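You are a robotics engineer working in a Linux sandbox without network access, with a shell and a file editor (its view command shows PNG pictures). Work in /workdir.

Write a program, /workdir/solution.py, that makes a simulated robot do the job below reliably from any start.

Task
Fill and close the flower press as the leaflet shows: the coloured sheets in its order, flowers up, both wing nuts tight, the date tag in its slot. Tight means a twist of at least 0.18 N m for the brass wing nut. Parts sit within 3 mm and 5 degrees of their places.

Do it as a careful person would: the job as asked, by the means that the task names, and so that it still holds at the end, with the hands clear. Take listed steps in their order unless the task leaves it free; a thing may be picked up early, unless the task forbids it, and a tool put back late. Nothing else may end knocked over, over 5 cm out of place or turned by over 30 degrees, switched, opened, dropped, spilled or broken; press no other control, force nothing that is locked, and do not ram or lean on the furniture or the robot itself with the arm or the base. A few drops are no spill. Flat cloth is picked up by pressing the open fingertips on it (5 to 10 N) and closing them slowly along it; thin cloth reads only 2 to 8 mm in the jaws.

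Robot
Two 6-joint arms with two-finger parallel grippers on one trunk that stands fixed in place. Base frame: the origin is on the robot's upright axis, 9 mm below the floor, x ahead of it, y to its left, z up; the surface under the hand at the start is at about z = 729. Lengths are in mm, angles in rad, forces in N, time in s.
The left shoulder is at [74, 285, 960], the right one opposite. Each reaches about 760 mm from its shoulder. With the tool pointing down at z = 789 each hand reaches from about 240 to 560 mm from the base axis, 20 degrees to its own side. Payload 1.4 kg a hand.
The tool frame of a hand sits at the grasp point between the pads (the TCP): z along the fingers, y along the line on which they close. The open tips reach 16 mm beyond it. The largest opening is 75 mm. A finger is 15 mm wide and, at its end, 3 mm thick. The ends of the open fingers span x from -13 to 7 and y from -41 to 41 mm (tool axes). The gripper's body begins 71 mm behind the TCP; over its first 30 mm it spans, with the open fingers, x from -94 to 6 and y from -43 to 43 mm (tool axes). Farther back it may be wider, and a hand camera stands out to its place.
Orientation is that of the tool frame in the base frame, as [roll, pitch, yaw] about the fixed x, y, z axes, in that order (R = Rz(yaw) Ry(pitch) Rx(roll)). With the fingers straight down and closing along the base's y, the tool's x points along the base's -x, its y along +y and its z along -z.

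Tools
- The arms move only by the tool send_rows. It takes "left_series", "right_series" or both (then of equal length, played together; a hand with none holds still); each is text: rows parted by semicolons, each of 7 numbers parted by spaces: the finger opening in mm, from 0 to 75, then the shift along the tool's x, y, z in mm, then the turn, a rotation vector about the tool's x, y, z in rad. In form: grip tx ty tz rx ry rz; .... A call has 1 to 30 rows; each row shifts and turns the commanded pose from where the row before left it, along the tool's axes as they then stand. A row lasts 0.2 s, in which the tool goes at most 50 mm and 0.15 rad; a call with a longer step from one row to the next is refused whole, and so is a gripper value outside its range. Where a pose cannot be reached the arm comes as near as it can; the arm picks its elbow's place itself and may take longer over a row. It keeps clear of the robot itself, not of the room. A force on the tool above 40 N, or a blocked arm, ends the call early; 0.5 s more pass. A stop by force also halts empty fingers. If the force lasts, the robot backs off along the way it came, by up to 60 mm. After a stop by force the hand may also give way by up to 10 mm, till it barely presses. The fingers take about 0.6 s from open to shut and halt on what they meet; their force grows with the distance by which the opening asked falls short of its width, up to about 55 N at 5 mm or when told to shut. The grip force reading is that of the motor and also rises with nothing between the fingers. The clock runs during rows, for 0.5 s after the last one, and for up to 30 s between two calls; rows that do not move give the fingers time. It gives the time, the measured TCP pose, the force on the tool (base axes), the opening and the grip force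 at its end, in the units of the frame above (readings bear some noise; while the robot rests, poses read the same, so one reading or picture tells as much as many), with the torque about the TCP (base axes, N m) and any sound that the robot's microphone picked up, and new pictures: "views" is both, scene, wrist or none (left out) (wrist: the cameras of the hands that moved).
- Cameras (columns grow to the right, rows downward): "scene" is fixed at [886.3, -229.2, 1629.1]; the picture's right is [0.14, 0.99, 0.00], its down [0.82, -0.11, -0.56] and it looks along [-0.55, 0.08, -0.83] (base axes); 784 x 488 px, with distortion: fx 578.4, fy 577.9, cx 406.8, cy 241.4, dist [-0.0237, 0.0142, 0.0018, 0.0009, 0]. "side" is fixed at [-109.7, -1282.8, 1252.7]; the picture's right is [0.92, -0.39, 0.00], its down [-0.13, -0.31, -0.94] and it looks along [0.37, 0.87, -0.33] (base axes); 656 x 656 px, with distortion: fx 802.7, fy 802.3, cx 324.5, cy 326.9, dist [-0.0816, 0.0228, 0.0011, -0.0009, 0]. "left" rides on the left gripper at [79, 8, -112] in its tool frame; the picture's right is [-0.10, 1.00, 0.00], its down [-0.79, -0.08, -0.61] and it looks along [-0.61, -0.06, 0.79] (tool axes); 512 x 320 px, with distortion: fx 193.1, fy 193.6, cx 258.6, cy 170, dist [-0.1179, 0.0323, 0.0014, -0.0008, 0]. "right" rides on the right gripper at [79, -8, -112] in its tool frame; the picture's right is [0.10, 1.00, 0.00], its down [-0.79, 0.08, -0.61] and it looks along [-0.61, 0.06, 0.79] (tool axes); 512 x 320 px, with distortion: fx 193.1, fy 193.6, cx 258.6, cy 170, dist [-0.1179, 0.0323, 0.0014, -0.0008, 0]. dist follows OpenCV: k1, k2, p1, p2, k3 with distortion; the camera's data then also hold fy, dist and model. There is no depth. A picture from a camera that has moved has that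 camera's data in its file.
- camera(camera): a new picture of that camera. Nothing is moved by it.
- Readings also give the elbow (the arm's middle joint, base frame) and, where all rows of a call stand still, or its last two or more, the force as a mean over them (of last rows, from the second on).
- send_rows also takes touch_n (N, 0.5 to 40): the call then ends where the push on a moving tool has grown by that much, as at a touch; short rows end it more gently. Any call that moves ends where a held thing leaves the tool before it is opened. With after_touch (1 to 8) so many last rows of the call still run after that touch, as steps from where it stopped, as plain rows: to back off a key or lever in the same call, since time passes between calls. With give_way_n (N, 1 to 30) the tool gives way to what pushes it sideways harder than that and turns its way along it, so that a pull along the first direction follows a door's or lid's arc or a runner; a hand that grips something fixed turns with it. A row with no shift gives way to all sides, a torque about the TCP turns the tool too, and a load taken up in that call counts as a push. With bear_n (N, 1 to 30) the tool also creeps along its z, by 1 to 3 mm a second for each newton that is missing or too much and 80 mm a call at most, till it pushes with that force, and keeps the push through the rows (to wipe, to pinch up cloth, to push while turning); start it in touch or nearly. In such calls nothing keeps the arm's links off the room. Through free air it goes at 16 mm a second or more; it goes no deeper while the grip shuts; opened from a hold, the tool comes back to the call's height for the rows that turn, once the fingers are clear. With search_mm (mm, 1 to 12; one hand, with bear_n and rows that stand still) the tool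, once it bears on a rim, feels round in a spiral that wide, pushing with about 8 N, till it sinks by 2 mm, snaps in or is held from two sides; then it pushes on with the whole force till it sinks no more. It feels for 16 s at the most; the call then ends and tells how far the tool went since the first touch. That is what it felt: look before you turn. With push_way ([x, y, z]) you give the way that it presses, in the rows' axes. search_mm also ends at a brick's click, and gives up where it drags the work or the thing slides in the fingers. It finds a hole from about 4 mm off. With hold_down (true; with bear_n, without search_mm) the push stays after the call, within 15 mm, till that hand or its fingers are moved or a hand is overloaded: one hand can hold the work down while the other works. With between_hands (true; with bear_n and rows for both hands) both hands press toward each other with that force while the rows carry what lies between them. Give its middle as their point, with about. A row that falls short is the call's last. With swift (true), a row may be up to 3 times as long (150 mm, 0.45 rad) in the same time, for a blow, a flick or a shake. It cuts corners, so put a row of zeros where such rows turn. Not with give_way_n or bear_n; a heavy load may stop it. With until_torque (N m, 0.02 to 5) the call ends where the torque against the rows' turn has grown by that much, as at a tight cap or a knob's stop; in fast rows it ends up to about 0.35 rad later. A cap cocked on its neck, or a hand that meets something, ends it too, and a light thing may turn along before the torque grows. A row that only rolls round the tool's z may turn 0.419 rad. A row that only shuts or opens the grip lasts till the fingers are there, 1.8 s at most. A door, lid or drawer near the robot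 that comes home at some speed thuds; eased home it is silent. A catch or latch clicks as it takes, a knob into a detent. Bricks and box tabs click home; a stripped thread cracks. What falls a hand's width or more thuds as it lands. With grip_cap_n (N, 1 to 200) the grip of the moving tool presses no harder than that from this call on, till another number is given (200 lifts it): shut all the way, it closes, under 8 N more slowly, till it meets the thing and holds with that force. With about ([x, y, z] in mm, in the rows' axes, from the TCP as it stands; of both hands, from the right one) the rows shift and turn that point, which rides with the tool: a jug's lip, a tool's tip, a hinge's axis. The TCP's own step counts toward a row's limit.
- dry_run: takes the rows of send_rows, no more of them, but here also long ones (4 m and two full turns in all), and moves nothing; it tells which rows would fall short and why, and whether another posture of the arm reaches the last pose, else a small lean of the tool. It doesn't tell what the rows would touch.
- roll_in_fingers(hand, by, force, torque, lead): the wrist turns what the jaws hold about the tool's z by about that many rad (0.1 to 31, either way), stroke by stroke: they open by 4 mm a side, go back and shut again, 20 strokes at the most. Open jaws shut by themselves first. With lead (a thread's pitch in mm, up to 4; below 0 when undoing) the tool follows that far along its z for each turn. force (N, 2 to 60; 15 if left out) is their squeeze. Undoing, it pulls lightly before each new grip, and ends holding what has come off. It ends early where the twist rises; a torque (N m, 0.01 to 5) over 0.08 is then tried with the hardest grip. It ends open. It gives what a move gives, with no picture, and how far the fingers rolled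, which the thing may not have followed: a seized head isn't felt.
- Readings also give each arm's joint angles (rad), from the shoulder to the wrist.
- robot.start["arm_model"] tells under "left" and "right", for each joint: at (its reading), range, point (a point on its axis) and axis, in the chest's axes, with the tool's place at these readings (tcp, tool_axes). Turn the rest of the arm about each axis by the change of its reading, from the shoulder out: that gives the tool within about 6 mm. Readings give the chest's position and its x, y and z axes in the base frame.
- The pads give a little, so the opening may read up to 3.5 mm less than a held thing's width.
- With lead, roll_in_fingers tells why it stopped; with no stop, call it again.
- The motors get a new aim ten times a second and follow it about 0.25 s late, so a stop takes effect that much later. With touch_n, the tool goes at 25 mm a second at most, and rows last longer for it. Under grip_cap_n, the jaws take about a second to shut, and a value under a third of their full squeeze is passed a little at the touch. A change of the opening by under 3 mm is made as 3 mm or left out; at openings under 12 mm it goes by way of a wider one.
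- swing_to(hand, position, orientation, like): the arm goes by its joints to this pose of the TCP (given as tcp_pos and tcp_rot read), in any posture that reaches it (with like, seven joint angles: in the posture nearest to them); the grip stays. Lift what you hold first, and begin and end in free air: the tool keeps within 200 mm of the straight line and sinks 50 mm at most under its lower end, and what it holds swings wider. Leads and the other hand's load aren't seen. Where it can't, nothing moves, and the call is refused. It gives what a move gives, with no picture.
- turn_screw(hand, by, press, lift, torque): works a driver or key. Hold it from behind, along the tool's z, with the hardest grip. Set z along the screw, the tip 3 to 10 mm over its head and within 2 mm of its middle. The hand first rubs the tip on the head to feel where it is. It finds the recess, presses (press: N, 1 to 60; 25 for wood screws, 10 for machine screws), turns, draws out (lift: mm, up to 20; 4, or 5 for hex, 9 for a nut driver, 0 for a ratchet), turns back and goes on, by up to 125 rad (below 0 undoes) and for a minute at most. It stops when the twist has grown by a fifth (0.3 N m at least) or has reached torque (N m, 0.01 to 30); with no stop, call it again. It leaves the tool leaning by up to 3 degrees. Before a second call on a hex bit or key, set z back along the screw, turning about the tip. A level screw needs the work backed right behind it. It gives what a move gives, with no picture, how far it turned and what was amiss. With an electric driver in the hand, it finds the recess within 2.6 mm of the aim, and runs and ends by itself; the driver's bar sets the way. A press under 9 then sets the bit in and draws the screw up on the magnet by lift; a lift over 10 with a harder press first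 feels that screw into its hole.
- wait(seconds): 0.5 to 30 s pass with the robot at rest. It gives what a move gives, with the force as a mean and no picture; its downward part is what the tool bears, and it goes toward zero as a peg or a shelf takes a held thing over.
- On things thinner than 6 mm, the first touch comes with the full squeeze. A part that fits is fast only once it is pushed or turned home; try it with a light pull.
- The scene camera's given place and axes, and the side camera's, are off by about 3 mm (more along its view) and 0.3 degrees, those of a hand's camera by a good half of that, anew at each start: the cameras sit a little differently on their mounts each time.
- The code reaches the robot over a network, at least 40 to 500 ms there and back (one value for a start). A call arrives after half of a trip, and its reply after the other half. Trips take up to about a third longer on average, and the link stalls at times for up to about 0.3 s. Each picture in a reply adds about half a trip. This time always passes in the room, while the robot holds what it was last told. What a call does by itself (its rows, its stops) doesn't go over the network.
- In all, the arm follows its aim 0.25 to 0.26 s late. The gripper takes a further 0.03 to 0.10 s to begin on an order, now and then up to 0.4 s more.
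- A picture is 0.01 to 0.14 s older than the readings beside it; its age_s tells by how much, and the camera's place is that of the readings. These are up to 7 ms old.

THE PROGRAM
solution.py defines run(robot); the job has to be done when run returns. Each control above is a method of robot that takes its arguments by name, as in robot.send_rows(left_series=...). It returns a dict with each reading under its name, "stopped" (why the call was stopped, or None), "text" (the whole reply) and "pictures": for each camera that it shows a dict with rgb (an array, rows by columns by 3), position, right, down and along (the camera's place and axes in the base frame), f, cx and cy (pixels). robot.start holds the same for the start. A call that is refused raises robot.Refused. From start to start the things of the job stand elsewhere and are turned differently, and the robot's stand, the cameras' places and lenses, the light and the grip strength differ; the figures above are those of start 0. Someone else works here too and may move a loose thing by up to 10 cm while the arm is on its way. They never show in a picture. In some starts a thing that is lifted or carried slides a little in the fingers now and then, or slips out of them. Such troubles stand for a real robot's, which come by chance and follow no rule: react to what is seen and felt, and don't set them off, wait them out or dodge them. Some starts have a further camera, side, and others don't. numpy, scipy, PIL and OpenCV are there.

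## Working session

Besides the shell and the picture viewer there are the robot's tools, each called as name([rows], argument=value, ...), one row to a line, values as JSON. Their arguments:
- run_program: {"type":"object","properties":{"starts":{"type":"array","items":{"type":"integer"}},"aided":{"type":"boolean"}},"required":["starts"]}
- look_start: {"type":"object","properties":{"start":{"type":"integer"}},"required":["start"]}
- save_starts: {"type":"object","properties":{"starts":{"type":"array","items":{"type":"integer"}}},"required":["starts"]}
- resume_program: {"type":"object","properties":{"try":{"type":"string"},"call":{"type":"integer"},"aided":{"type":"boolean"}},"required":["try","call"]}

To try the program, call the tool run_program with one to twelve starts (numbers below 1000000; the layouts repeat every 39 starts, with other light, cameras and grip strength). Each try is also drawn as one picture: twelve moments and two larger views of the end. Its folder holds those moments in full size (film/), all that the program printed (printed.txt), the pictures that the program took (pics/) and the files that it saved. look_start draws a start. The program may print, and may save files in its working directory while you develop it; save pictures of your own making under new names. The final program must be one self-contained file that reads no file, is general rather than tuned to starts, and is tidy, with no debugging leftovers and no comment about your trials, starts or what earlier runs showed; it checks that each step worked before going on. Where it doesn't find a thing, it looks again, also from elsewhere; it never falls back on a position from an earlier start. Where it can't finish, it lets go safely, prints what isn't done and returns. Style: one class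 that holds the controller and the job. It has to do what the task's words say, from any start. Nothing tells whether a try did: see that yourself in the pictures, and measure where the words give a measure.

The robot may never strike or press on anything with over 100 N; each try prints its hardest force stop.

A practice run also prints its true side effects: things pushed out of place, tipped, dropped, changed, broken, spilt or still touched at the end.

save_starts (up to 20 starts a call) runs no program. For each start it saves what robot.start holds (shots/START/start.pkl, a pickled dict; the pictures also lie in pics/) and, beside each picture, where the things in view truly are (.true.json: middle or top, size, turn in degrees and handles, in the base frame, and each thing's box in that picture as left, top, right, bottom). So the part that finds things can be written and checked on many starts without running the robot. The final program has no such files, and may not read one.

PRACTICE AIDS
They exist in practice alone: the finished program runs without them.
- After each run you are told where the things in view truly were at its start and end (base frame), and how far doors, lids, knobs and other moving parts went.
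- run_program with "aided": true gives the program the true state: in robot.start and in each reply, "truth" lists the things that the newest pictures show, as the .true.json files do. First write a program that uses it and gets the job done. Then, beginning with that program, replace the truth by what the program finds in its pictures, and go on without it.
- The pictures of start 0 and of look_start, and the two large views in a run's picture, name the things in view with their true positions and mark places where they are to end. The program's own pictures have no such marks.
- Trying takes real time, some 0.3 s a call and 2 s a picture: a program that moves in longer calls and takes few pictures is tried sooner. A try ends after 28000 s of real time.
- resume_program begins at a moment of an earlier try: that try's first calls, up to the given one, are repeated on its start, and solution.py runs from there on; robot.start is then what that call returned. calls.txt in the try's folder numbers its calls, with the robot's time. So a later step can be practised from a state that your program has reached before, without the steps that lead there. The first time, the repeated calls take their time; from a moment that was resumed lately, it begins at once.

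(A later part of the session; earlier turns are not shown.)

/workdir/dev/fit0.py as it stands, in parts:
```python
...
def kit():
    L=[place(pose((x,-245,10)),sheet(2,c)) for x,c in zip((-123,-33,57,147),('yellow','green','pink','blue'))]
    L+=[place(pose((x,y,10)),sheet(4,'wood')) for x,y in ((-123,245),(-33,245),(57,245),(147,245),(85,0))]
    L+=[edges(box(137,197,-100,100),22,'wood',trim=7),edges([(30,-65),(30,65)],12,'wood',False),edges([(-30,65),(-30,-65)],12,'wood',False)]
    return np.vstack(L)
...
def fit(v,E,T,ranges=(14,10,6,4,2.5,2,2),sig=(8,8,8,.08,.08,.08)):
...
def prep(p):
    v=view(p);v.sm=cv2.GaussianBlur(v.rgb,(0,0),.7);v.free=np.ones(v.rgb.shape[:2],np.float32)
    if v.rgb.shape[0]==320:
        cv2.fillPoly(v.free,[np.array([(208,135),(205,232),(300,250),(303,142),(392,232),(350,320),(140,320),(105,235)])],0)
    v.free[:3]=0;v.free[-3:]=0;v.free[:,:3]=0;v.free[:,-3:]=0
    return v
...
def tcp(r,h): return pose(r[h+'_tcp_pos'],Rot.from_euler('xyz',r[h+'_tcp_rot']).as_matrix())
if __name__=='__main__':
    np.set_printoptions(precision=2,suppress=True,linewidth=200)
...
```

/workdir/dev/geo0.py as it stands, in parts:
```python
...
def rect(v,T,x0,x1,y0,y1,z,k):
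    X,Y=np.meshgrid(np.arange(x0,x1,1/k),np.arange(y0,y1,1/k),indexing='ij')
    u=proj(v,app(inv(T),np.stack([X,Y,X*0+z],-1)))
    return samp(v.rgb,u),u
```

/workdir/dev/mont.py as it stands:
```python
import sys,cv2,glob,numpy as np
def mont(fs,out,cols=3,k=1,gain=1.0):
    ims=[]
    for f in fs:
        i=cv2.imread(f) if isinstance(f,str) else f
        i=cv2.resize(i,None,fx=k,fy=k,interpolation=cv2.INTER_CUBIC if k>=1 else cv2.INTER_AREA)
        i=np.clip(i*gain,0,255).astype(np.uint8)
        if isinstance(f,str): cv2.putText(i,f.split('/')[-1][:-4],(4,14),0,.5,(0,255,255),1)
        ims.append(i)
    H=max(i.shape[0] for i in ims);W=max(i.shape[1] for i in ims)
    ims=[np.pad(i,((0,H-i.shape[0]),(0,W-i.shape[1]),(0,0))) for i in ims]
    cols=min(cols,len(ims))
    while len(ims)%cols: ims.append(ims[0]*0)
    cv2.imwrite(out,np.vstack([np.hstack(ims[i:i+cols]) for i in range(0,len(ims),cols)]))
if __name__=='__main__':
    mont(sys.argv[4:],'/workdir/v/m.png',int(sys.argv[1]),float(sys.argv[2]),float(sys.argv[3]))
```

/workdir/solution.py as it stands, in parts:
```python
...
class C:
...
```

View /workdir/v/m.png

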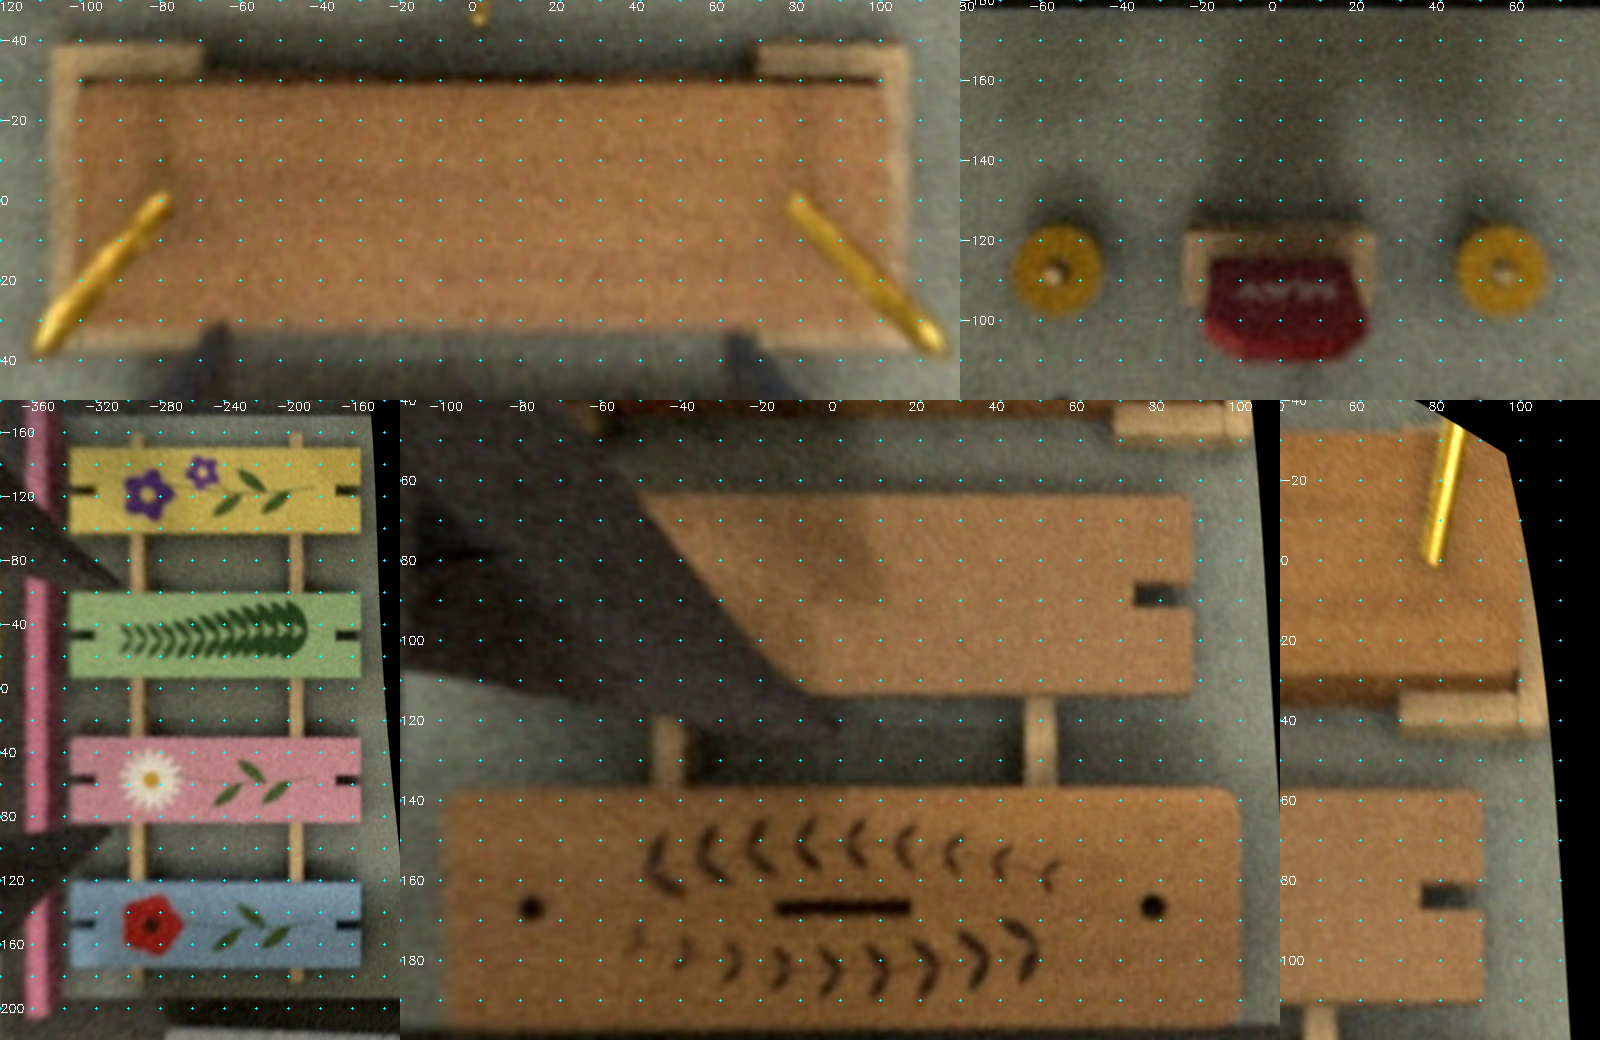

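```bash
cd /workdir; mkdir -p src; cat > src/a_geom.py <<'E'
"""Fills and closes the flower press.

All work is planned in the frame of the tray: its origin is under the middle of the press, on the
tray's top, with x away from the robot, y along the press and z up (mm). The arms' readings are too
rough for the fits, so each hand takes its true place from the edges that its camera sees.
"""
from types import SimpleNamespace

import cv2
import numpy as np
from scipy.optimize import least_squares
from scipy.spatial.transform import Rotation

inv, norm, rad = np.linalg.inv, np.linalg.norm, np.radians
HANDS = ("left", "right")


# ---------------------------------------------------------------- rigid motions

def pose(shift=(0, 0, 0), turn=(0, 0, 0)):
    """A 4 x 4 pose from a shift and a turn (a matrix or a rotation vector)."""
    turn = np.asarray(turn, float)
    out = np.eye(4)
    out[:3, :3] = turn if turn.ndim == 2 else cv2.Rodrigues(turn)[0]
    out[:3, 3] = shift
    return out


def flat(x, y, z, yaw=0.0):
    return pose((x, y, z), (0, 0, yaw))


def carry(frame, points):
    return np.asarray(points, float) @ frame[:3, :3].T + frame[:3, 3]


def turn_of(frame):
    return Rotation.from_matrix(frame[:3, :3]).as_rotvec()


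def yaw_of(frame):
    return np.arctan2(frame[1, 0] - frame[0, 1], frame[0, 0] + frame[1, 1])


def tilt_of(frame):
    return np.arccos(np.clip(frame[2, 2], -1, 1))


def wrap(angle, period=2 * np.pi):
    return (angle + period / 2) % period - period / 2


def gap(goal, now):
    """The shift and the turn, both in the outer axes, that lead from one pose to another."""
    return np.r_[goal[:3, 3] - now[:3, 3], turn_of(goal[:3, :3] @ now[:3, :3].T)]


def nudge(frame, step):
    """A pose shifted, and turned about its own origin, in the outer axes."""
    step = np.r_[step, np.zeros(6 - len(step))]
    return pose(frame[:3, 3] + step[:3], cv2.Rodrigues(step[3:])[0] @ frame[:3, :3])


def raised(frame, height):
    return nudge(frame, (0, 0, height))


def at_height(frame, z):
    return raised(frame, z - frame[2, 3])


def hand_down(place, yaw, pitch=0.0, lean=0.0):
    """A tool pose with the fingers down. At yaw 0 the camera is on the robot's side; pitch turns
    about the closing line and lowers the camera, lean lowers the finger on the tool's +y side."""
    turn = Rotation.from_euler("ZYXY", [yaw, np.pi, lean, -pitch])
    return pose(place, turn.as_matrix())


# ---------------------------------------------------------------- arm kinematics

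def arm_chain(model, chest):
    keep = [i for i, axis in enumerate(model["axis"]) if norm(axis) > 0.5]
    axes = np.array(model["axis"], float)[keep] @ chest[:3, :3].T
    tool = pose(model["tcp"], Rotation.from_matrix(np.transpose(model["tool_axes"])).as_matrix())
    return SimpleNamespace(
        keep=keep, axes=axes / norm(axes, axis=1)[:, None], tool=chest @ tool,
        points=carry(chest, np.array(model["point"])[keep]),
        at=np.array(model["at"])[keep], limits=np.array(model["range"])[keep])


def forward(chain, joints):
    """The tool's pose and the arm's Jacobian at these joint angles."""
    frame, axes, points = np.eye(4), [], []
    for axis, point, angle in zip(chain.axes, chain.points, joints - chain.at):
        axes.append(frame[:3, :3] @ axis)
        points.append(carry(frame, point))
        turn = cv2.Rodrigues(axis * angle)[0]
        frame = frame @ pose(point - turn @ point, turn)
    frame = frame @ chain.tool
    return frame, np.c_[np.cross(axes, frame[:3, 3] - points), axes].T


def joints_for(chain, goal):
    """Joint angles of the elbow-up posture at a tool pose (base frame), or None. Limits aside."""
    out = goal[:3, 3] - 200 * goal[:3, 2] - 43 * goal[:3, 0] - chain.points[0]
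    heading = np.arctan2(out[1], out[0])
    roll = wrap(np.arctan2(-goal[0, 1], goal[1, 1]) - heading)
    joints = np.array([heading * chain.axes[0, 2], 0.6, 1.5, 1.0, 1.57,
                       roll * np.sign(chain.axes[5] @ -chain.tool[:3, 2])])
    scale = np.array([1, 1, 1, 200, 200, 200.0])
    for _ in range(25):
        frame, jacobian = forward(chain, joints)
        miss = gap(goal, frame) * scale
        if norm(miss) < 0.05:
            return joints
        jacobian = jacobian * scale[:, None]
        step = np.linalg.solve(jacobian.T @ jacobian + 20 * np.eye(6), jacobian.T @ miss)
        joints = joints + step * min(1, 0.5 / abs(step).max())
        joints[2] = max(joints[2], 0.3)
    return None
E
cd dev; cat > lib.py <<'E'
import glob,pickle,json,sys
for _f in sorted(glob.glob('/workdir/src/[a-y]_*.py')): exec(compile(open(_f).read(),_f,'exec')) if open(_f).read().lstrip('\n')[0]!=' ' else None
np.set_printoptions(precision=2,suppress=True,linewidth=200)
def tcp(r,h): return pose(r[h+'_tcp_pos'],Rotation.from_euler('xyz',r[h+'_tcp_rot']).as_matrix())
def start(s): return pickle.load(open(f'/workdir/shots/{s}/start.pkl','rb'))
def chains(st): return {h:arm_chain(st['arm_model'][h],pose(st['chest position'],np.transpose(st['chest axes']))) for h in HANDS}
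TRAYS=pickle.load(open('/workdir/dev/trays.pkl','rb'))
def g6(a,b):
    d=gap(a,b); d[3:]=np.degrees(d[3:]); return d
E
python3 -c "
from lib import *
log=pickle.load(open('../runs/004_start0/log.pkl','rb'));C=chains(log[0][1]);c=C['right']
for tag,r in log[:22:2]:
    q=np.array(r['right_joint angles'])[c.keep]
    print(g6(tcp(r,'right'),forward(c,q)[0]),(joints_for(c,tcp(r,'right'))-q)*1000)
print(hand_down((0,0,0),0,.3,0),hand_down((0,0,0),0,0,.3))
print('max x at which the pose is reachable, z=745')
for y in (-400,-300,-230,-100,0,60):
  for yaw in (-90,90):
    o=[]
    for pitch,lean in ((0,0),(-30,0),(30,0),(0,8),(0,15),(0,25),(0,35)):
        best=None
        for x in range(400,800,5):
            q=joints_for(c,hand_down((x,y,745),rad(yaw),rad(pitch),rad(lean)*np.sign(yaw)))
            if q is not None and q[2]>.5 and (q>c.limits[:,0]).all() and (q<c.limits[:,1]).all(): best=(x,round(q[3],2),round(q[5],2))
        o.append(best and best[0])
    print(y,yaw,o)
"
```

```text
[ 0.4  -0.21  0.48 -0.04  0.02  0.05] [-0.41  1.6  -3.47  2.33  0.69 -1.21]
[ 0.06  0.41 -0.52 -0.    0.09  0.04] [ 0.81  2.39 -1.27  0.33 -0.39  0.19]
[-0.22 -0.03  0.37 -0.03 -0.05  0.04] [ 0.7  -2.04  1.06  0.44  0.86  0.06]
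[-0.33  0.15 -0.22  0.02  0.01  0.02] [ 0.46 -0.49  1.71 -1.09 -0.35  0.05]
[ 0.07  0.19 -0.19 -0.02  0.01 -0.02] [ 0.63  0.78 -0.4  -0.2   0.3   1.01]
[-0.17 -0.13 -0.15 -0.04  0.06 -0.03] [-0.01  0.4  -0.12  0.85  0.47  0.45]
[ 0.83 -0.19  0.38 -0.01 -0.14 -0.03] [-0.52 -0.1  -1.63 -0.67  0.65  0.06]
[-0.    0.58  0.18  0.01  0.    0.12] [ 1.45 -0.83  0.5   0.42 -0.1  -0.56]
[ 0.1   0.26  0.14 -0.06  0.09  0.04] [ 1.65  0.15 -1.2   1.95  1.56  1.04]
[-0.12  0.13  0.28 -0.03 -0.02  0.1 ] [ 0.84 -1.35  0.67  0.27  0.55 -0.83]
[-0.04 -0.38  0.03  0.   -0.02 -0.02] [-1.46 -0.66  0.73 -0.35  0.03 -1.08]Traceback (most recent call last):
  File "<string>", line 7, in <module>
    print(hand_down((0,0,0),0,.3,0),hand_down((0,0,0),0,0,.3))
          ~~~~~~~~~^^^^^^^^^^^^^^^^
  File "/workdir/src/a_geom.py", line 75, in hand_down
    turn = Rotation.from_euler("ZYXY", [yaw, np.pi, lean, -pitch])
  File "scipy/spatial/transform/_rotation.pyx", line 1413, in scipy.spatial.transform._rotation.Rotation.from_euler
ValueError: Expected axis specification to be a non-empty string of upto 3 characters, got ZYXY
```

```bash
cd /workdir/dev; python3 - <<'E'
s=open('../src/a_geom.py').read()
s=s.replace('''    turn = Rotation.from_euler("ZYXY", [yaw, np.pi, lean, -pitch])
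    return pose(place, turn.as_matrix())''','''    return pose(place, Rotation.from_euler("ZXY", [yaw, -lean, np.pi - pitch]).as_matrix())''')
open('../src/a_geom.py','w').write(s)
E
python3 -c "
from lib import *
log=pickle.load(open('../runs/004_start0/log.pkl','rb'));C=chains(log[0][1]);c=C['right']
print(hand_down((0,0,0),0,.3,0)[2],hand_down((0,0,0),0,0,.3)[2])
print(joints_for(C['left'],tcp(log[0][1],'left')),joints_for(C['left'],hand_down((400,0,750),1.57)),joints_for(C['left'],hand_down((400,0,750),-1.57)))
print('x range at which the pose is reachable, z=745')
for y in (-400,-300,-200,-100,0,60):
  for yaw in (-90,90):
    o=[]
    for pitch,lean in ((0,0),(-30,0),(30,0),(0,8),(0,15),(0,25),(0,35)):
        best=[]
        for x in range(200,800,10):
            q=joints_for(c,hand_down((x,y,745),rad(yaw),rad(pitch),rad(lean)*np.sign(yaw)))
            if q is not None and q[2]>.5 and (q>c.limits[:,0]).all() and (q<c.limits[:,1]).all(): best.append(x)
        o.append(best and (best[0],best[-1]))
    print(y,yaw,o)
"
```

```text
[-0.3   0.   -0.96  0.  ] [-0.   -0.3  -0.96  0.  ]
[0.82 0.41 1.28 1.45 1.57 0.81] [0.65 0.85 1.57 0.72 1.57 2.22] [ 0.79  1.07  1.14  0.93  1.57 -0.78]
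x range at which the pose is reachable, z=745
-400 -90 [(200, 570), (200, 520), (200, 590), (200, 600), (200, 630), (200, 670), (200, 710)]
-400 90 [(200, 580), (200, 580), (380, 550), (200, 620), (210, 650), (260, 690), (290, 720)]
-300 -90 [(200, 580), (200, 560), (200, 580), (200, 620), (220, 650), (260, 690), (300, 720)]
-300 90 [(200, 580), (200, 560), (200, 580), (200, 620), (220, 650), (260, 690), (300, 720)]
-200 -90 [(200, 580), (200, 580), (380, 550), (200, 620), (210, 650), (260, 690), (290, 720)]
-200 90 [(200, 570), (200, 520), (200, 590), (200, 600), (200, 630), (200, 670), (200, 710)]
-100 -90 [(360, 560), (240, 590), [], (380, 600), (390, 630), (400, 670), (400, 700)]
-100 90 [(200, 530), (200, 450), (200, 580), (200, 560), (200, 590), (200, 630), (200, 670)]
0 -90 [[], (450, 570), [], [], (570, 580), (570, 620), (550, 660)]
0 90 [(200, 460), (200, 310), (200, 540), (200, 490), (200, 520), (200, 560), (200, 600)]
60 -90 [[], [], [], [], [], [], []]
60 90 [(200, 400), [], (200, 510), (200, 430), (200, 460), (200, 500), (200, 540)]
```

```bash
cd /workdir; cat > dev/exp2.py <<'E'

import pickle,time
LOG=[]
def tcp(r,h): return pose(r[h+'_tcp_pos'],Rotation.from_euler('xyz',r[h+'_tcp_rot']).as_matrix())
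np.set_printoptions(precision=1,suppress=True,linewidth=200)
class C:
    def __init__(s,robot):
        s.r=robot; s.last=st=robot.start; LOG.append(('start',robot.start))
        s.aim={h:tcp(st,h) for h in HANDS}
        s.ch={h:arm_chain(st['arm_model'][h],pose(st['chest position'],np.transpose(st['chest axes']))) for h in HANDS}
    def rep(s,h,tag):
        d=gap(tcp(s.last,h),s.aim[h]);q=joints_for(s.ch[h],s.aim[h]);q1=joints_for(s.ch[h],tcp(s.last,h))
        print(tag,s.last['t'],'err',d[:3],np.degrees(d[3:]),'dq',None if q is None or q1 is None else (q1-q)*1000,'F',s.last[h+'_contact_force'],s.last[h+'_opening'],s.last['stopped'] or '')
        LOG.append((tag,s.last))
    def move(s,h,T,grip=75,v=30,w=.12,tag='',hold=0,**kw):
        A=s.aim[h];d=gap(T,A);n=int(max(1,np.ceil(norm(d[:3])/v),np.ceil(norm(d[3:])/w)));rows=[];P=A
        for i in range(n+hold):
            Q=nudge(A,d*min(1,(i+1)/n));D=inv(P)@Q;P=Q
            rows.append(' '.join('%.5f'%x for x in [grip,*D[:3,3],*turn_of(D)]))
        s.last=s.r.send_rows(**{h+'_series':';'.join(rows)},**kw);s.aim[h]=T
        s.rep(h,tag)
def run(robot):
    c=C(robot)
    b=[t for t in robot.start['truth'] if t['name']=='flower press base'][0]
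    W=flat(*b['centre'][:2],b['foot_top_z'][0],rad(b['yaw']+90))
    c.move('left',hand_down([300,300,960],0))
    P=lambda x,y,z,yaw=0,p=0,l=0: W@hand_down((x,y,z),rad(yaw),rad(p),rad(l))
    c.move('right',P(0,-200,120,-90))
    for p in [(50,-200,120),(0,-200,120),(0,-200,70),(0,-200,120),(0,-150,120),(0,-200,120)]:
        c.move('right',P(*p,-90),tag=str(p),views='wrist')
        c.last=robot.wait(seconds=1);c.rep('right','   wait')
        c.move('right',c.aim['right'],tag='   zero',views='wrist')
        c.move('right',c.aim['right'],tag='   zero5',hold=4)
    for p in [(50,-200,120),(0,-200,120),(0,-200,70),(0,-200,120)]:
        c.move('right',P(*p,-90),tag='slow'+str(p),v=4,views='wrist')
        c.move('right',c.aim['right'],tag='   zero')
    c.move('right',P(-123,-245,50,0))
    for g in (75,60,45,30,15,0):
        c.move('right',c.aim['right'],grip=g,tag='grip%d'%g,hold=2,views='wrist')
    c.move('right',P(-30,-150,130,0))
    c.move('left',P(-30,20,140,-90,50),tag='L')
    for y,g in ((0,75),(0,0),(-45,75),(-90,75),(-90,52),(-90,0),(45,75),(90,75),(90,30),(90,0)):
        c.move('right',P(-30,-150,130,y),grip=g,hold=3,tag='show%d,%d'%(y,g),views='wrist')
        c.last=robot.camera(camera='left');LOG.append(('L%d,%d'%(y,g),c.last))
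    print(c.last.keys())
    pickle.dump(LOG,open('log.pkl','wb'))
E
cat src/a_geom.py dev/exp2.py > solution.py
```

```text
(no output)
```

run_program(starts=[12], aided=true)

```text
start 12: the program ran to its end; ended at 91 s after 63 calls; force stops 0; side effects: none; picture: runs/005_start12/film.png
truly, at the start (base frame, mm): corrugated spacer middle [224.0, 231.0, 745.0], turned -87.0 degrees; daisy blotter sheet middle [429.0, -249.0, 744.0], turned -87.0 degrees; corrugated spacer middle [314.0, 235.0, 745.0], turned -87.0 degrees; violet blotter sheet middle [249.0, -259.0, 744.0], turned -87.0 degrees; corrugated spacer middle [403.0, 240.0, 745.0], turned -87.0 degrees; poppy blotter sheet middle [519.0, -245.0, 744.0], turned -87.0 degrees; corrugated spacer middle [493.0, 245.0, 745.0], turned -87.0 degrees; fern blotter sheet middle [339.0, -254.0, 744.0], turned -87.0 degrees; corrugated spacer middle [444.0, -3.0, 745.0], turned -87.0 degrees; flower press top middle [526.0, 1.0, 749.0], turned -87.0 degrees; brass washer middle [244.0, 41.0, 744.0], turned -87.0 degrees; brass washer middle [249.0, -68.0, 744.0], turned -87.0 degrees; date tag middle [246.0, -14.0, 758.0], turned -87.0 degrees; brass wing nut middle [193.0, -87.0, 741.0], turned -82.0 degrees; brass wing nut middle [191.0, 97.0, 741.0], turned 7.0 degrees; flower press base middle [359.0, -8.0, 770.0], turned -87.0 degrees
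truly, at the end (base frame, mm): corrugated spacer middle [224.0, 231.0, 745.0], turned -87.0 degrees; daisy blotter sheet middle [429.0, -249.0, 744.0], turned -87.0 degrees; corrugated spacer middle [314.0, 235.0, 745.0], turned -87.0 degrees; violet blotter sheet middle [249.0, -259.0, 744.0], turned -87.0 degrees; corrugated spacer middle [403.0, 240.0, 745.0], turned -87.0 degrees; poppy blotter sheet middle [519.0, -245.0, 744.0], turned -87.0 degrees; corrugated spacer middle [493.0, 245.0, 745.0], turned -87.0 degrees; fern blotter sheet middle [339.0, -254.0, 744.0], turned -87.0 degrees; corrugated spacer middle [444.0, -3.0, 745.0], turned -87.0 degrees; flower press top middle [526.0, 1.0, 749.0], turned -87.0 degrees; brass washer middle [244.0, 41.0, 744.0], turned -87.0 degrees; brass washer middle [249.0, -68.0, 744.0], turned -87.0 degrees; date tag middle [246.0, -14.0, 758.0], turned -87.0 degrees; brass wing nut middle [193.0, -87.0, 741.0], turned -82.0 degrees; brass wing nut middle [191.0, 97.0, 741.0], turned 7.0 degrees; flower press base middle [359.0, -8.0, 770.0], turned -87.0 degrees
truly, parts that move: badge press ram slides from 0 (shut) to 52 (open) mm: -0 at the start, -0 to -0 on the way, -0 at the end
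7, -0.7, 1.6] 75.0 
   zero 46.4 err [-0.6  0.7  2.6] [0.2 0.1 0.4] dq [ 0.8 -5.7 -4.  11.  -3.1 -6. ] F [-0.1, 0.7, 1.4] 75.0 
slow(0, -200, 120) 49.5 err [ 0.3  0.5 -1.6] [ 0.2 -0.1  0.3] dq [-0.1  3.8  2.7 -8.4 -2.8 -4.9] F [0.0, -0.1, -2.5] 75.0 
   zero 50.3 err [-0.3  0.4 -1.8] [0.2 0.1 0.3] dq [-0.8  4.9  2.4 -6.1 -4.1 -6.6] F [0.5, 1.2, -3.1] 75.0 
 53.7 err [-3.9 -0.4  1.1] [ 0.1  0.9 -1.6] dq [-6.6 -3.3  1.9 16.  -3.8 21.2] F [2.7, 0.6, -1.5] 75.0 
grip75 54.9 err [-0.8  0.5  0.4] [ 0.1  0.2 -0.5] dq [-0.3 -1.2 -0.   4.  -2.   8.4] F [-1.2, -1.2, 0.0] 75.0 
grip60 56.3 err [-0.6 -0.3  1. ] [ 0.2  0.2 -0.5] dq [-5.2 -3.5 -0.7  6.7 -4.   3.6] F [-1.3, 0.1, 0.4] 60.0 
grip45 57.7 err [0.3 0.  1. ] [ 0.2  0.1 -0.4] dq [-4.2 -1.5 -3.7  6.7 -3.8  2.6] F [-1.7, 0.3, 0.9] 45.1 
grip30 59.1 err [0.3 0.2 1.1] [ 0.2  0.1 -0.3] dq [-3.  -1.7 -4.   7.2 -3.8  1.8] F [-0.2, 0.0, 0.3] 29.9 
grip15 60.5 err [0.2 0.  1. ] [ 0.2  0.1 -0.2] dq [-3.5 -1.7 -3.4  6.6 -3.8  0.2] F [0.4, 0.5, 0.4] 15.0 
grip0 61.9 err [0.2 0.2 1. ] [ 0.2  0.1 -0.2] dq [-2.7 -1.6 -3.5  6.6 -3.8  1.1] F [0.2, 0.5, 0.0] 0.0 
 63.7 err [ 4.3  2.5 -1.5] [ 0.8 -1.   0.6] dq [  0.2   0.3   2.8 -25.2  -5.2 -10.1] F [-2.5, -1.4, -0.5] 75.0 
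L 67.4 err [-1.8  4.1 -2.4] [1.  1.1 1.2] dq [-1.5 -3.   2.7 16.7 14.3 16.7] F [-2.9, 2.0, 1.1] 75.0 
show0,75 68.7 err [1.1 0.7 0. ] [ 0.4 -0.2  0.2] dq [-1.9 -1.   0.7 -6.1 -5.7 -5.1] F [0.1, 0.1, 0.7] 75.0 
show0,0 70.7 err [ 0.3  1.  -0.4] [ 0.3 -0.1  0.3] dq [ 0.6 -0.1  1.5 -5.3 -4.5 -4.6] F [-0.1, -0.6, 0.1] 0.0 
show-45,75 73.4 err [-1.6  0.4 -1. ] [0.1 0.7 0.7] dq [  0.9   8.8  -5.6   8.3  -5.1 -11.6] F [3.8, 1.7, -0.9] 74.5 
show-90,75 76.1 err [-1.8  0.3 -1.3] [0.2 0.4 0.4] dq [-0.6  2.5  3.5 -0.8 -5.6 -7.5] F [4.2, 0.5, -0.5] 74.5 
show-90,52 77.8 err [-1.7  0.1 -1.3] [0.2 0.4 0.3] dq [-0.8  2.5  3.4 -0.3 -4.7 -5.6] F [2.8, 0.0, -1.5] 51.5 
show-90,0 79.5 err [-1.5 -0.3 -1.1] [0.2 0.4 0.3] dq [-2.3  2.3  2.7  0.5 -4.7 -7.1] F [2.4, 0.4, -1.3] 0.0 
show45,75 84.8 err [-0.3  1.5 -0.8] [ 0.3 -0.  -0.4] dq [ 1.   0.7  1.7 -5.1 -4.7  8.1] F [2.7, 0.8, 0.1] 75.0 
show90,75 87.5 err [-1.   0.4 -0.4] [ 0.1  0.3 -0.5] dq [-0.1  1.9 -1.2  2.2 -4.1  8.5] F [1.5, -0.3, 0.1] 75.0 
show90,30 89.4 err [-1.2 -0.1 -0.5] [ 0.1  0.4 -0.4] dq [-1.7  2.5 -1.6  4.5 -5.6  5.8] F [1.8, 1.0, -0.2] 30.6 
show90,0 91.2 err [-2.3  0.1 -0.9] [ 0.1  0.5 -0.4] dq [ 0.4  1.1  2.1  3.1 -6.2  7.9] F [1.0, -0.4, -0.9] 0.0 
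dict_keys(['stopped', 'text', 'taken', 'truth', 'pictures'])
```

```bash
cd /workdir; head -32 runs/005_start12/printed.txt | cut -c1-110; cd dev; python3 -c "
from lib import *
from mont import mont
log=pickle.load(open('../runs/005_start12/log.pkl','rb'))
L=[r['pictures']['left']['rgb'][...,::-1] for t,r in log if t in('L0,75','L-90,75','L90,75','L90,0')]+[r['pictures']['right']['rgb'][...,::-1] for t,r in log if t in('grip45','grip0')]
mont([(255*(l/255)**.6).astype(np.uint8) for l in L],'../v/m.png',3,1.25,1.1)
"
```

```text
 1.4 err [ 1.8 -0.3 -0.2] [ 0.4 -0.2  1.2] dq [ 1.8  3.3 -3.3 -3.8  6.7 22.4] F [3.8, 0.3, 0.5] 75.0 
 4.5 err [-3.6  1.   1.7] [0.1 0.7 1.7] dq [  2.6  -0.6  -6.2  18.1  -3.8 -27.3] F [-0.1, 0.4, 2.2] 75.0 
(50, -200, 120) 5.5 err [3.1 1.1 1.5] [ 0.3 -1.  -0. ] dq [  0.3  -5.7   3.2 -15.4  -3.4   0.5] F [-3.9, 0.2, 
   wait 7.1 err [0.9 1.1 1.2] [ 0.3 -0.4 -0.1] dq [ 0.7 -4.1  1.8 -4.8 -4.4  2.9] F [-4.3, -0.4, 0.6] 75.0 
   zero 7.9 err [0.9 1.1 1.2] [ 0.3 -0.4 -0.1] dq [ 0.7 -4.1  1.8 -4.8 -4.4  2.9] F [-4.7, -0.5, 0.2] 75.0 
   zero5 9.5 err [0.9 1.1 1.2] [ 0.3 -0.4 -0.1] dq [ 0.7 -4.1  1.8 -4.8 -4.4  2.9] F [-4.2, -0.3, -0.4] 75.0 
(0, -200, 120) 10.4 err [-4.6 -0.2  0. ] [0.2 1.1 0.5] dq [ -1.5   1.9  -1.6  18.8  -5.8 -10.4] F [2.7, -0.6, 
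   wait 12.0 err [-2.8  0.5  0. ] [0.2 0.6 0.4] dq [ 0.3  0.7 -0.   9.5 -5.  -6.6] F [2.9, -0.8, -1.1] 75.0 
   zero 12.8 err [-2.8  0.5  0. ] [0.2 0.6 0.4] dq [ 0.3  0.7 -0.   9.5 -5.  -6.6] F [3.1, 0.1, -1.3] 75.0 
   zero5 14.4 err [-2.8  0.5  0. ] [0.2 0.6 0.4] dq [ 0.3  0.7 -0.   9.5 -5.  -6.6] F [2.9, 0.3, -0.6] 75.0 
(0, -200, 70) 15.4 err [-5.1  0.2  2.8] [0.2 1.1 0.4] dq [ 0.1 -7.4 -2.  27.5 -5.7 -6.9] F [0.1, -0.9, 1.5] 75
   wait 17.0 err [-1.3  0.7  1.9] [0.2 0.1 0.4] dq [ 1.1 -6.1  0.1  7.2 -3.1 -5.7] F [0.1, -0.1, 1.2] 75.0 
   zero 17.7 err [-1.3  0.7  1.9] [0.2 0.1 0.4] dq [ 1.1 -6.1  0.1  7.2 -3.1 -5.7] F [1.5, 0.4, 0.9] 75.0 
   zero5 19.3 err [-1.3  0.7  1.9] [0.2 0.1 0.4] dq [ 1.1 -6.1  0.1  7.2 -3.1 -5.7] F [0.4, 0.3, 0.1] 75.0 
(0, -200, 120) 20.3 err [ 3.5  1.1 -1.5] [ 0.5 -1.   0.4] dq [ -1.1   2.1   5.6 -25.8  -5.3  -7.8] F [0.0, 0.4
   wait 21.9 err [-0.9  0.4 -1.5] [0.3 0.  0.4] dq [-1.   1.6  5.6 -7.1 -5.  -7.8] F [0.5, -0.2, -2.2] 75.0 
   zero 22.7 err [-0.9  0.4 -1.5] [0.3 0.  0.4] dq [-1.   1.6  5.6 -7.1 -5.  -7.8] F [0.2, -0.4, -3.3] 75.0 
   zero5 24.3 err [-0.9  0.4 -1.4] [0.3 0.  0.4] dq [-1.   1.4  5.4 -6.7 -5.  -7.8] F [0.4, -1.3, -2.5] 75.0 
(0, -150, 120) 25.2 err [-0.5  1.   1.7] [ 0.4 -0.5  1.2] dq [  0.2  -8.    4.8  -6.7  -4.8 -20.6] F [-3.3, -1
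   wait 26.8 err [-0.7  1.7  1.6] [ 0.4 -0.3  0.5] dq [ 2.5 -7.2  4.1 -4.  -5.4 -6.3] F [-3.2, -1.8, 0.0] 75.0
   zero 27.6 err [-0.7  1.7  1.6] [ 0.4 -0.3  0.5] dq [ 2.5 -7.2  4.1 -4.  -5.4 -6.3] F [-3.4, -1.1, -0.3] 75.
   zero5 29.3 err [-0.7  1.7  1.6] [ 0.4 -0.3  0.5] dq [ 2.5 -7.2  4.1 -4.  -5.4 -6.3] F [-3.6, -1.0, 0.6] 75.
(0, -200, 120) 30.2 err [-1.9  2.3 -1. ] [ 0.1  0.6 -1. ] dq [ 6.2  2.8  1.4  5.9 -4.3 23.4] F [3.8, 0.1, -0.2
   wait 31.8 err [-2.   1.2 -1. ] [ 0.1  0.6 -0.3] dq [ 2.7  3.7  0.2  6.3 -4.1  7.8] F [1.5, 0.0, -0.5] 75.0 
   zero 32.6 err [-2.   1.2 -1. ] [ 0.1  0.6 -0.3] dq [ 2.7  3.7  0.2  6.3 -4.1  7.8] F [1.4, 0.3, -1.2] 75.0 
   zero5 34.2 err [-2.   1.2 -1. ] [ 0.1  0.6 -0.3] dq [ 2.7  3.7  0.2  6.3 -4.1  7.8] F [1.5, 1.1, -0.7] 75.0
slow(50, -200, 120) 37.4 err [0.6 0.7 0.7] [ 0.3 -0.5 -0.4] dq [ -0.1  -6.9   8.3 -10.4  -4.2   7.1] F [-4.3, 
   zero 38.2 err [0.2 0.6 0.7] [ 0.3 -0.4 -0.4] dq [-0.3 -6.7  8.  -8.3 -4.4  6.9] F [-3.8, -0.7, -0.5] 75.0 
slow(0, -200, 120) 41.3 err [-1.7  0.3 -0.9] [0.1 0.7 0.3] dq [-0.5  7.4 -5.1 10.  -4.2 -6.3] F [3.7, -1.1, -0
   zero 42.4 err [-1.5  0.3 -1.1] [0.2 0.5 0.3] dq [-0.9  5.  -0.9  4.1 -4.8 -5.7] F [4.2, 0.9, -1.6] 75.0 
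slow(0, -200, 70) 45.5 err [-1.1  0.7  2.6] [0.2 0.2 0.4] dq [ 0.9 -5.7 -4.  13.  -3.3 -5.9] F [-0.7, -0.7, 1.
   zero 46.4 err [-0.6  0.7  2.6] [0.2 0.1 0.4] dq [ 0.8 -5.7 -4.  11.  -3.1 -6. ] F [-0.1, 0.7, 1.4] 75.0 
```

View /workdir/v/m.png

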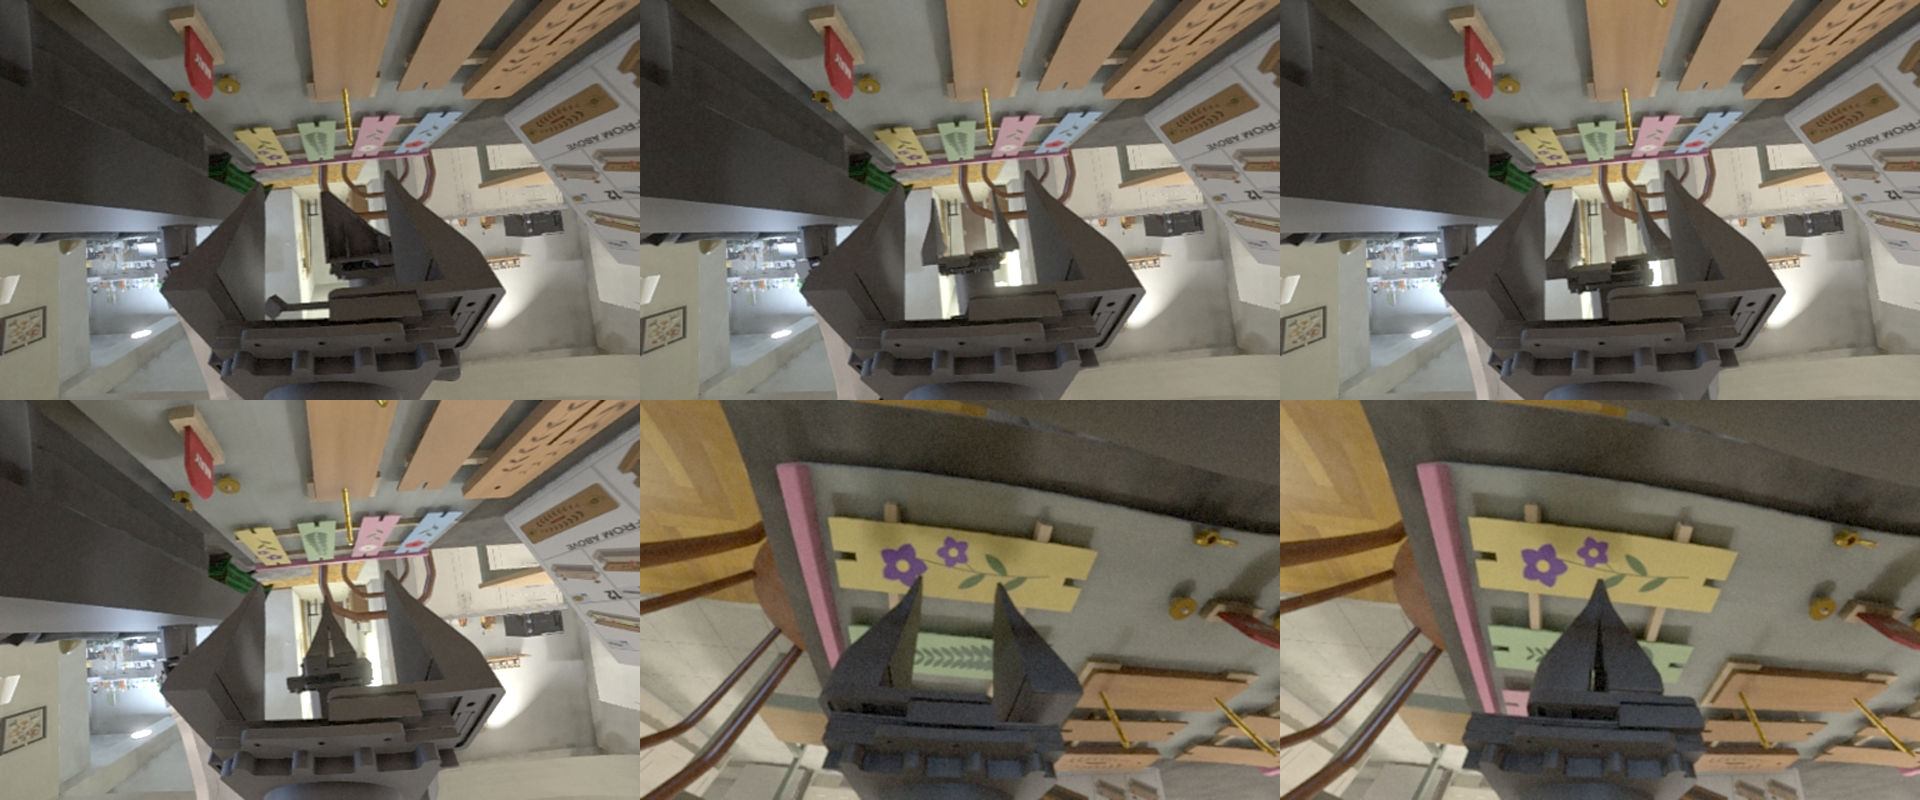

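```bash
cd /workdir/dev; cat > fing.py <<'E'
from fit0 import *
np.set_printoptions(precision=2,suppress=True,linewidth=200)
log=dict(pickle.load(open('../runs/005_start12/log.pkl','rb')));W=pickle.load(open('trays.pkl','rb'))[12];E=kit()
def loc(r,h):
    v=prep(r['pictures'][h]);v.T0=v.T;v.T,ni,no,me,sd=fit(v,E,inv(W)@v.T);print(h,ni,no,me,sd[:3]);return v
def show(v,T,x0,x1,y0,y1,z,k,g=10,gam=.55):
    im=rect(v,T,x0,x1,y0,y1,z,k)[0];im=np.clip(255*(im/220)**gam,0,255).astype(np.uint8)[...,::-1].copy()
    for x in range(-(-x0//g)*g,x1,g):
        for y in range(-(-y0//g)*g,y1,g): cv2.circle(im,(int((y-y0)*k),int((x-x0)*k)),1,(0,0,255),-1)
        if x%(2*g)==0: cv2.putText(im,str(x),(0,int((x-x0)*k)+4),0,.4,(0,0,255))
    for y in range(-(-y0//g)*g,y1,g):
        if y%(2*g)==0: cv2.putText(im,str(y),(int((y-y0)*k)-12,10),0,.4,(0,0,255))
    return im
ZX=pose(r=np.array([[0,1,0],[0,0,1],[1,0,0]]));ZY=pose(r=np.array([[0,0,-1],[0,1,0],[1,0,0]]))
if __name__=='__main__':
  o=[]
  for n,F,y0,y1 in (('0,75',ZX,-110,120),('-90,75',ZY,-90,90),('90,0',ZY,-70,70)):
    r=log['show'+n];a=loc(r,'right');M=inv(tcp(r,'right'))@a.T0;tool=a.T@inv(M);b=loc(log['L'+n],'left')
    print((inv(tool)@b.T)[:3,3])
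    o.append(show(b,inv(tool@F)@b.T,-150,30,y0,y1,0,3))
  r=log['grip75'];a=loc(r,'right');M=inv(tcp(r,'right'))@a.T0
  o2=[show(a,inv(ZX)@M,-80,30,-70,40,s*37.5,5) for s in(1,-1)]+[show(a,inv(ZY)@M,-80,30,-20,90,-4,5)]
  cv2.imwrite('../v/m.png',np.vstack([np.hstack(o),np.hstack(o2)]))
E
python3 fing.py
```

```text
right 733 800 0.2602689299533093 [0.2  0.22 0.14]
left 632 664 0.18727107401034734 [0.23 0.31 0.69]
[-11.38 305.59 -29.02]
right 447 448 0.1804517579654055 [0.23 0.25 0.23]
left 640 664 0.17579812617091226 [0.23 0.31 0.68]
[308.64  13.93 -33.3 ]
right 384 429 0.1962546537673998 [0.21 0.22 0.37]
left 634 664 0.1765640846769687 [0.23 0.31 0.68]
[-307.97  -11.69  -33.96]
right 444 505 0.2994210525802514 [0.18 0.11 0.21]
```

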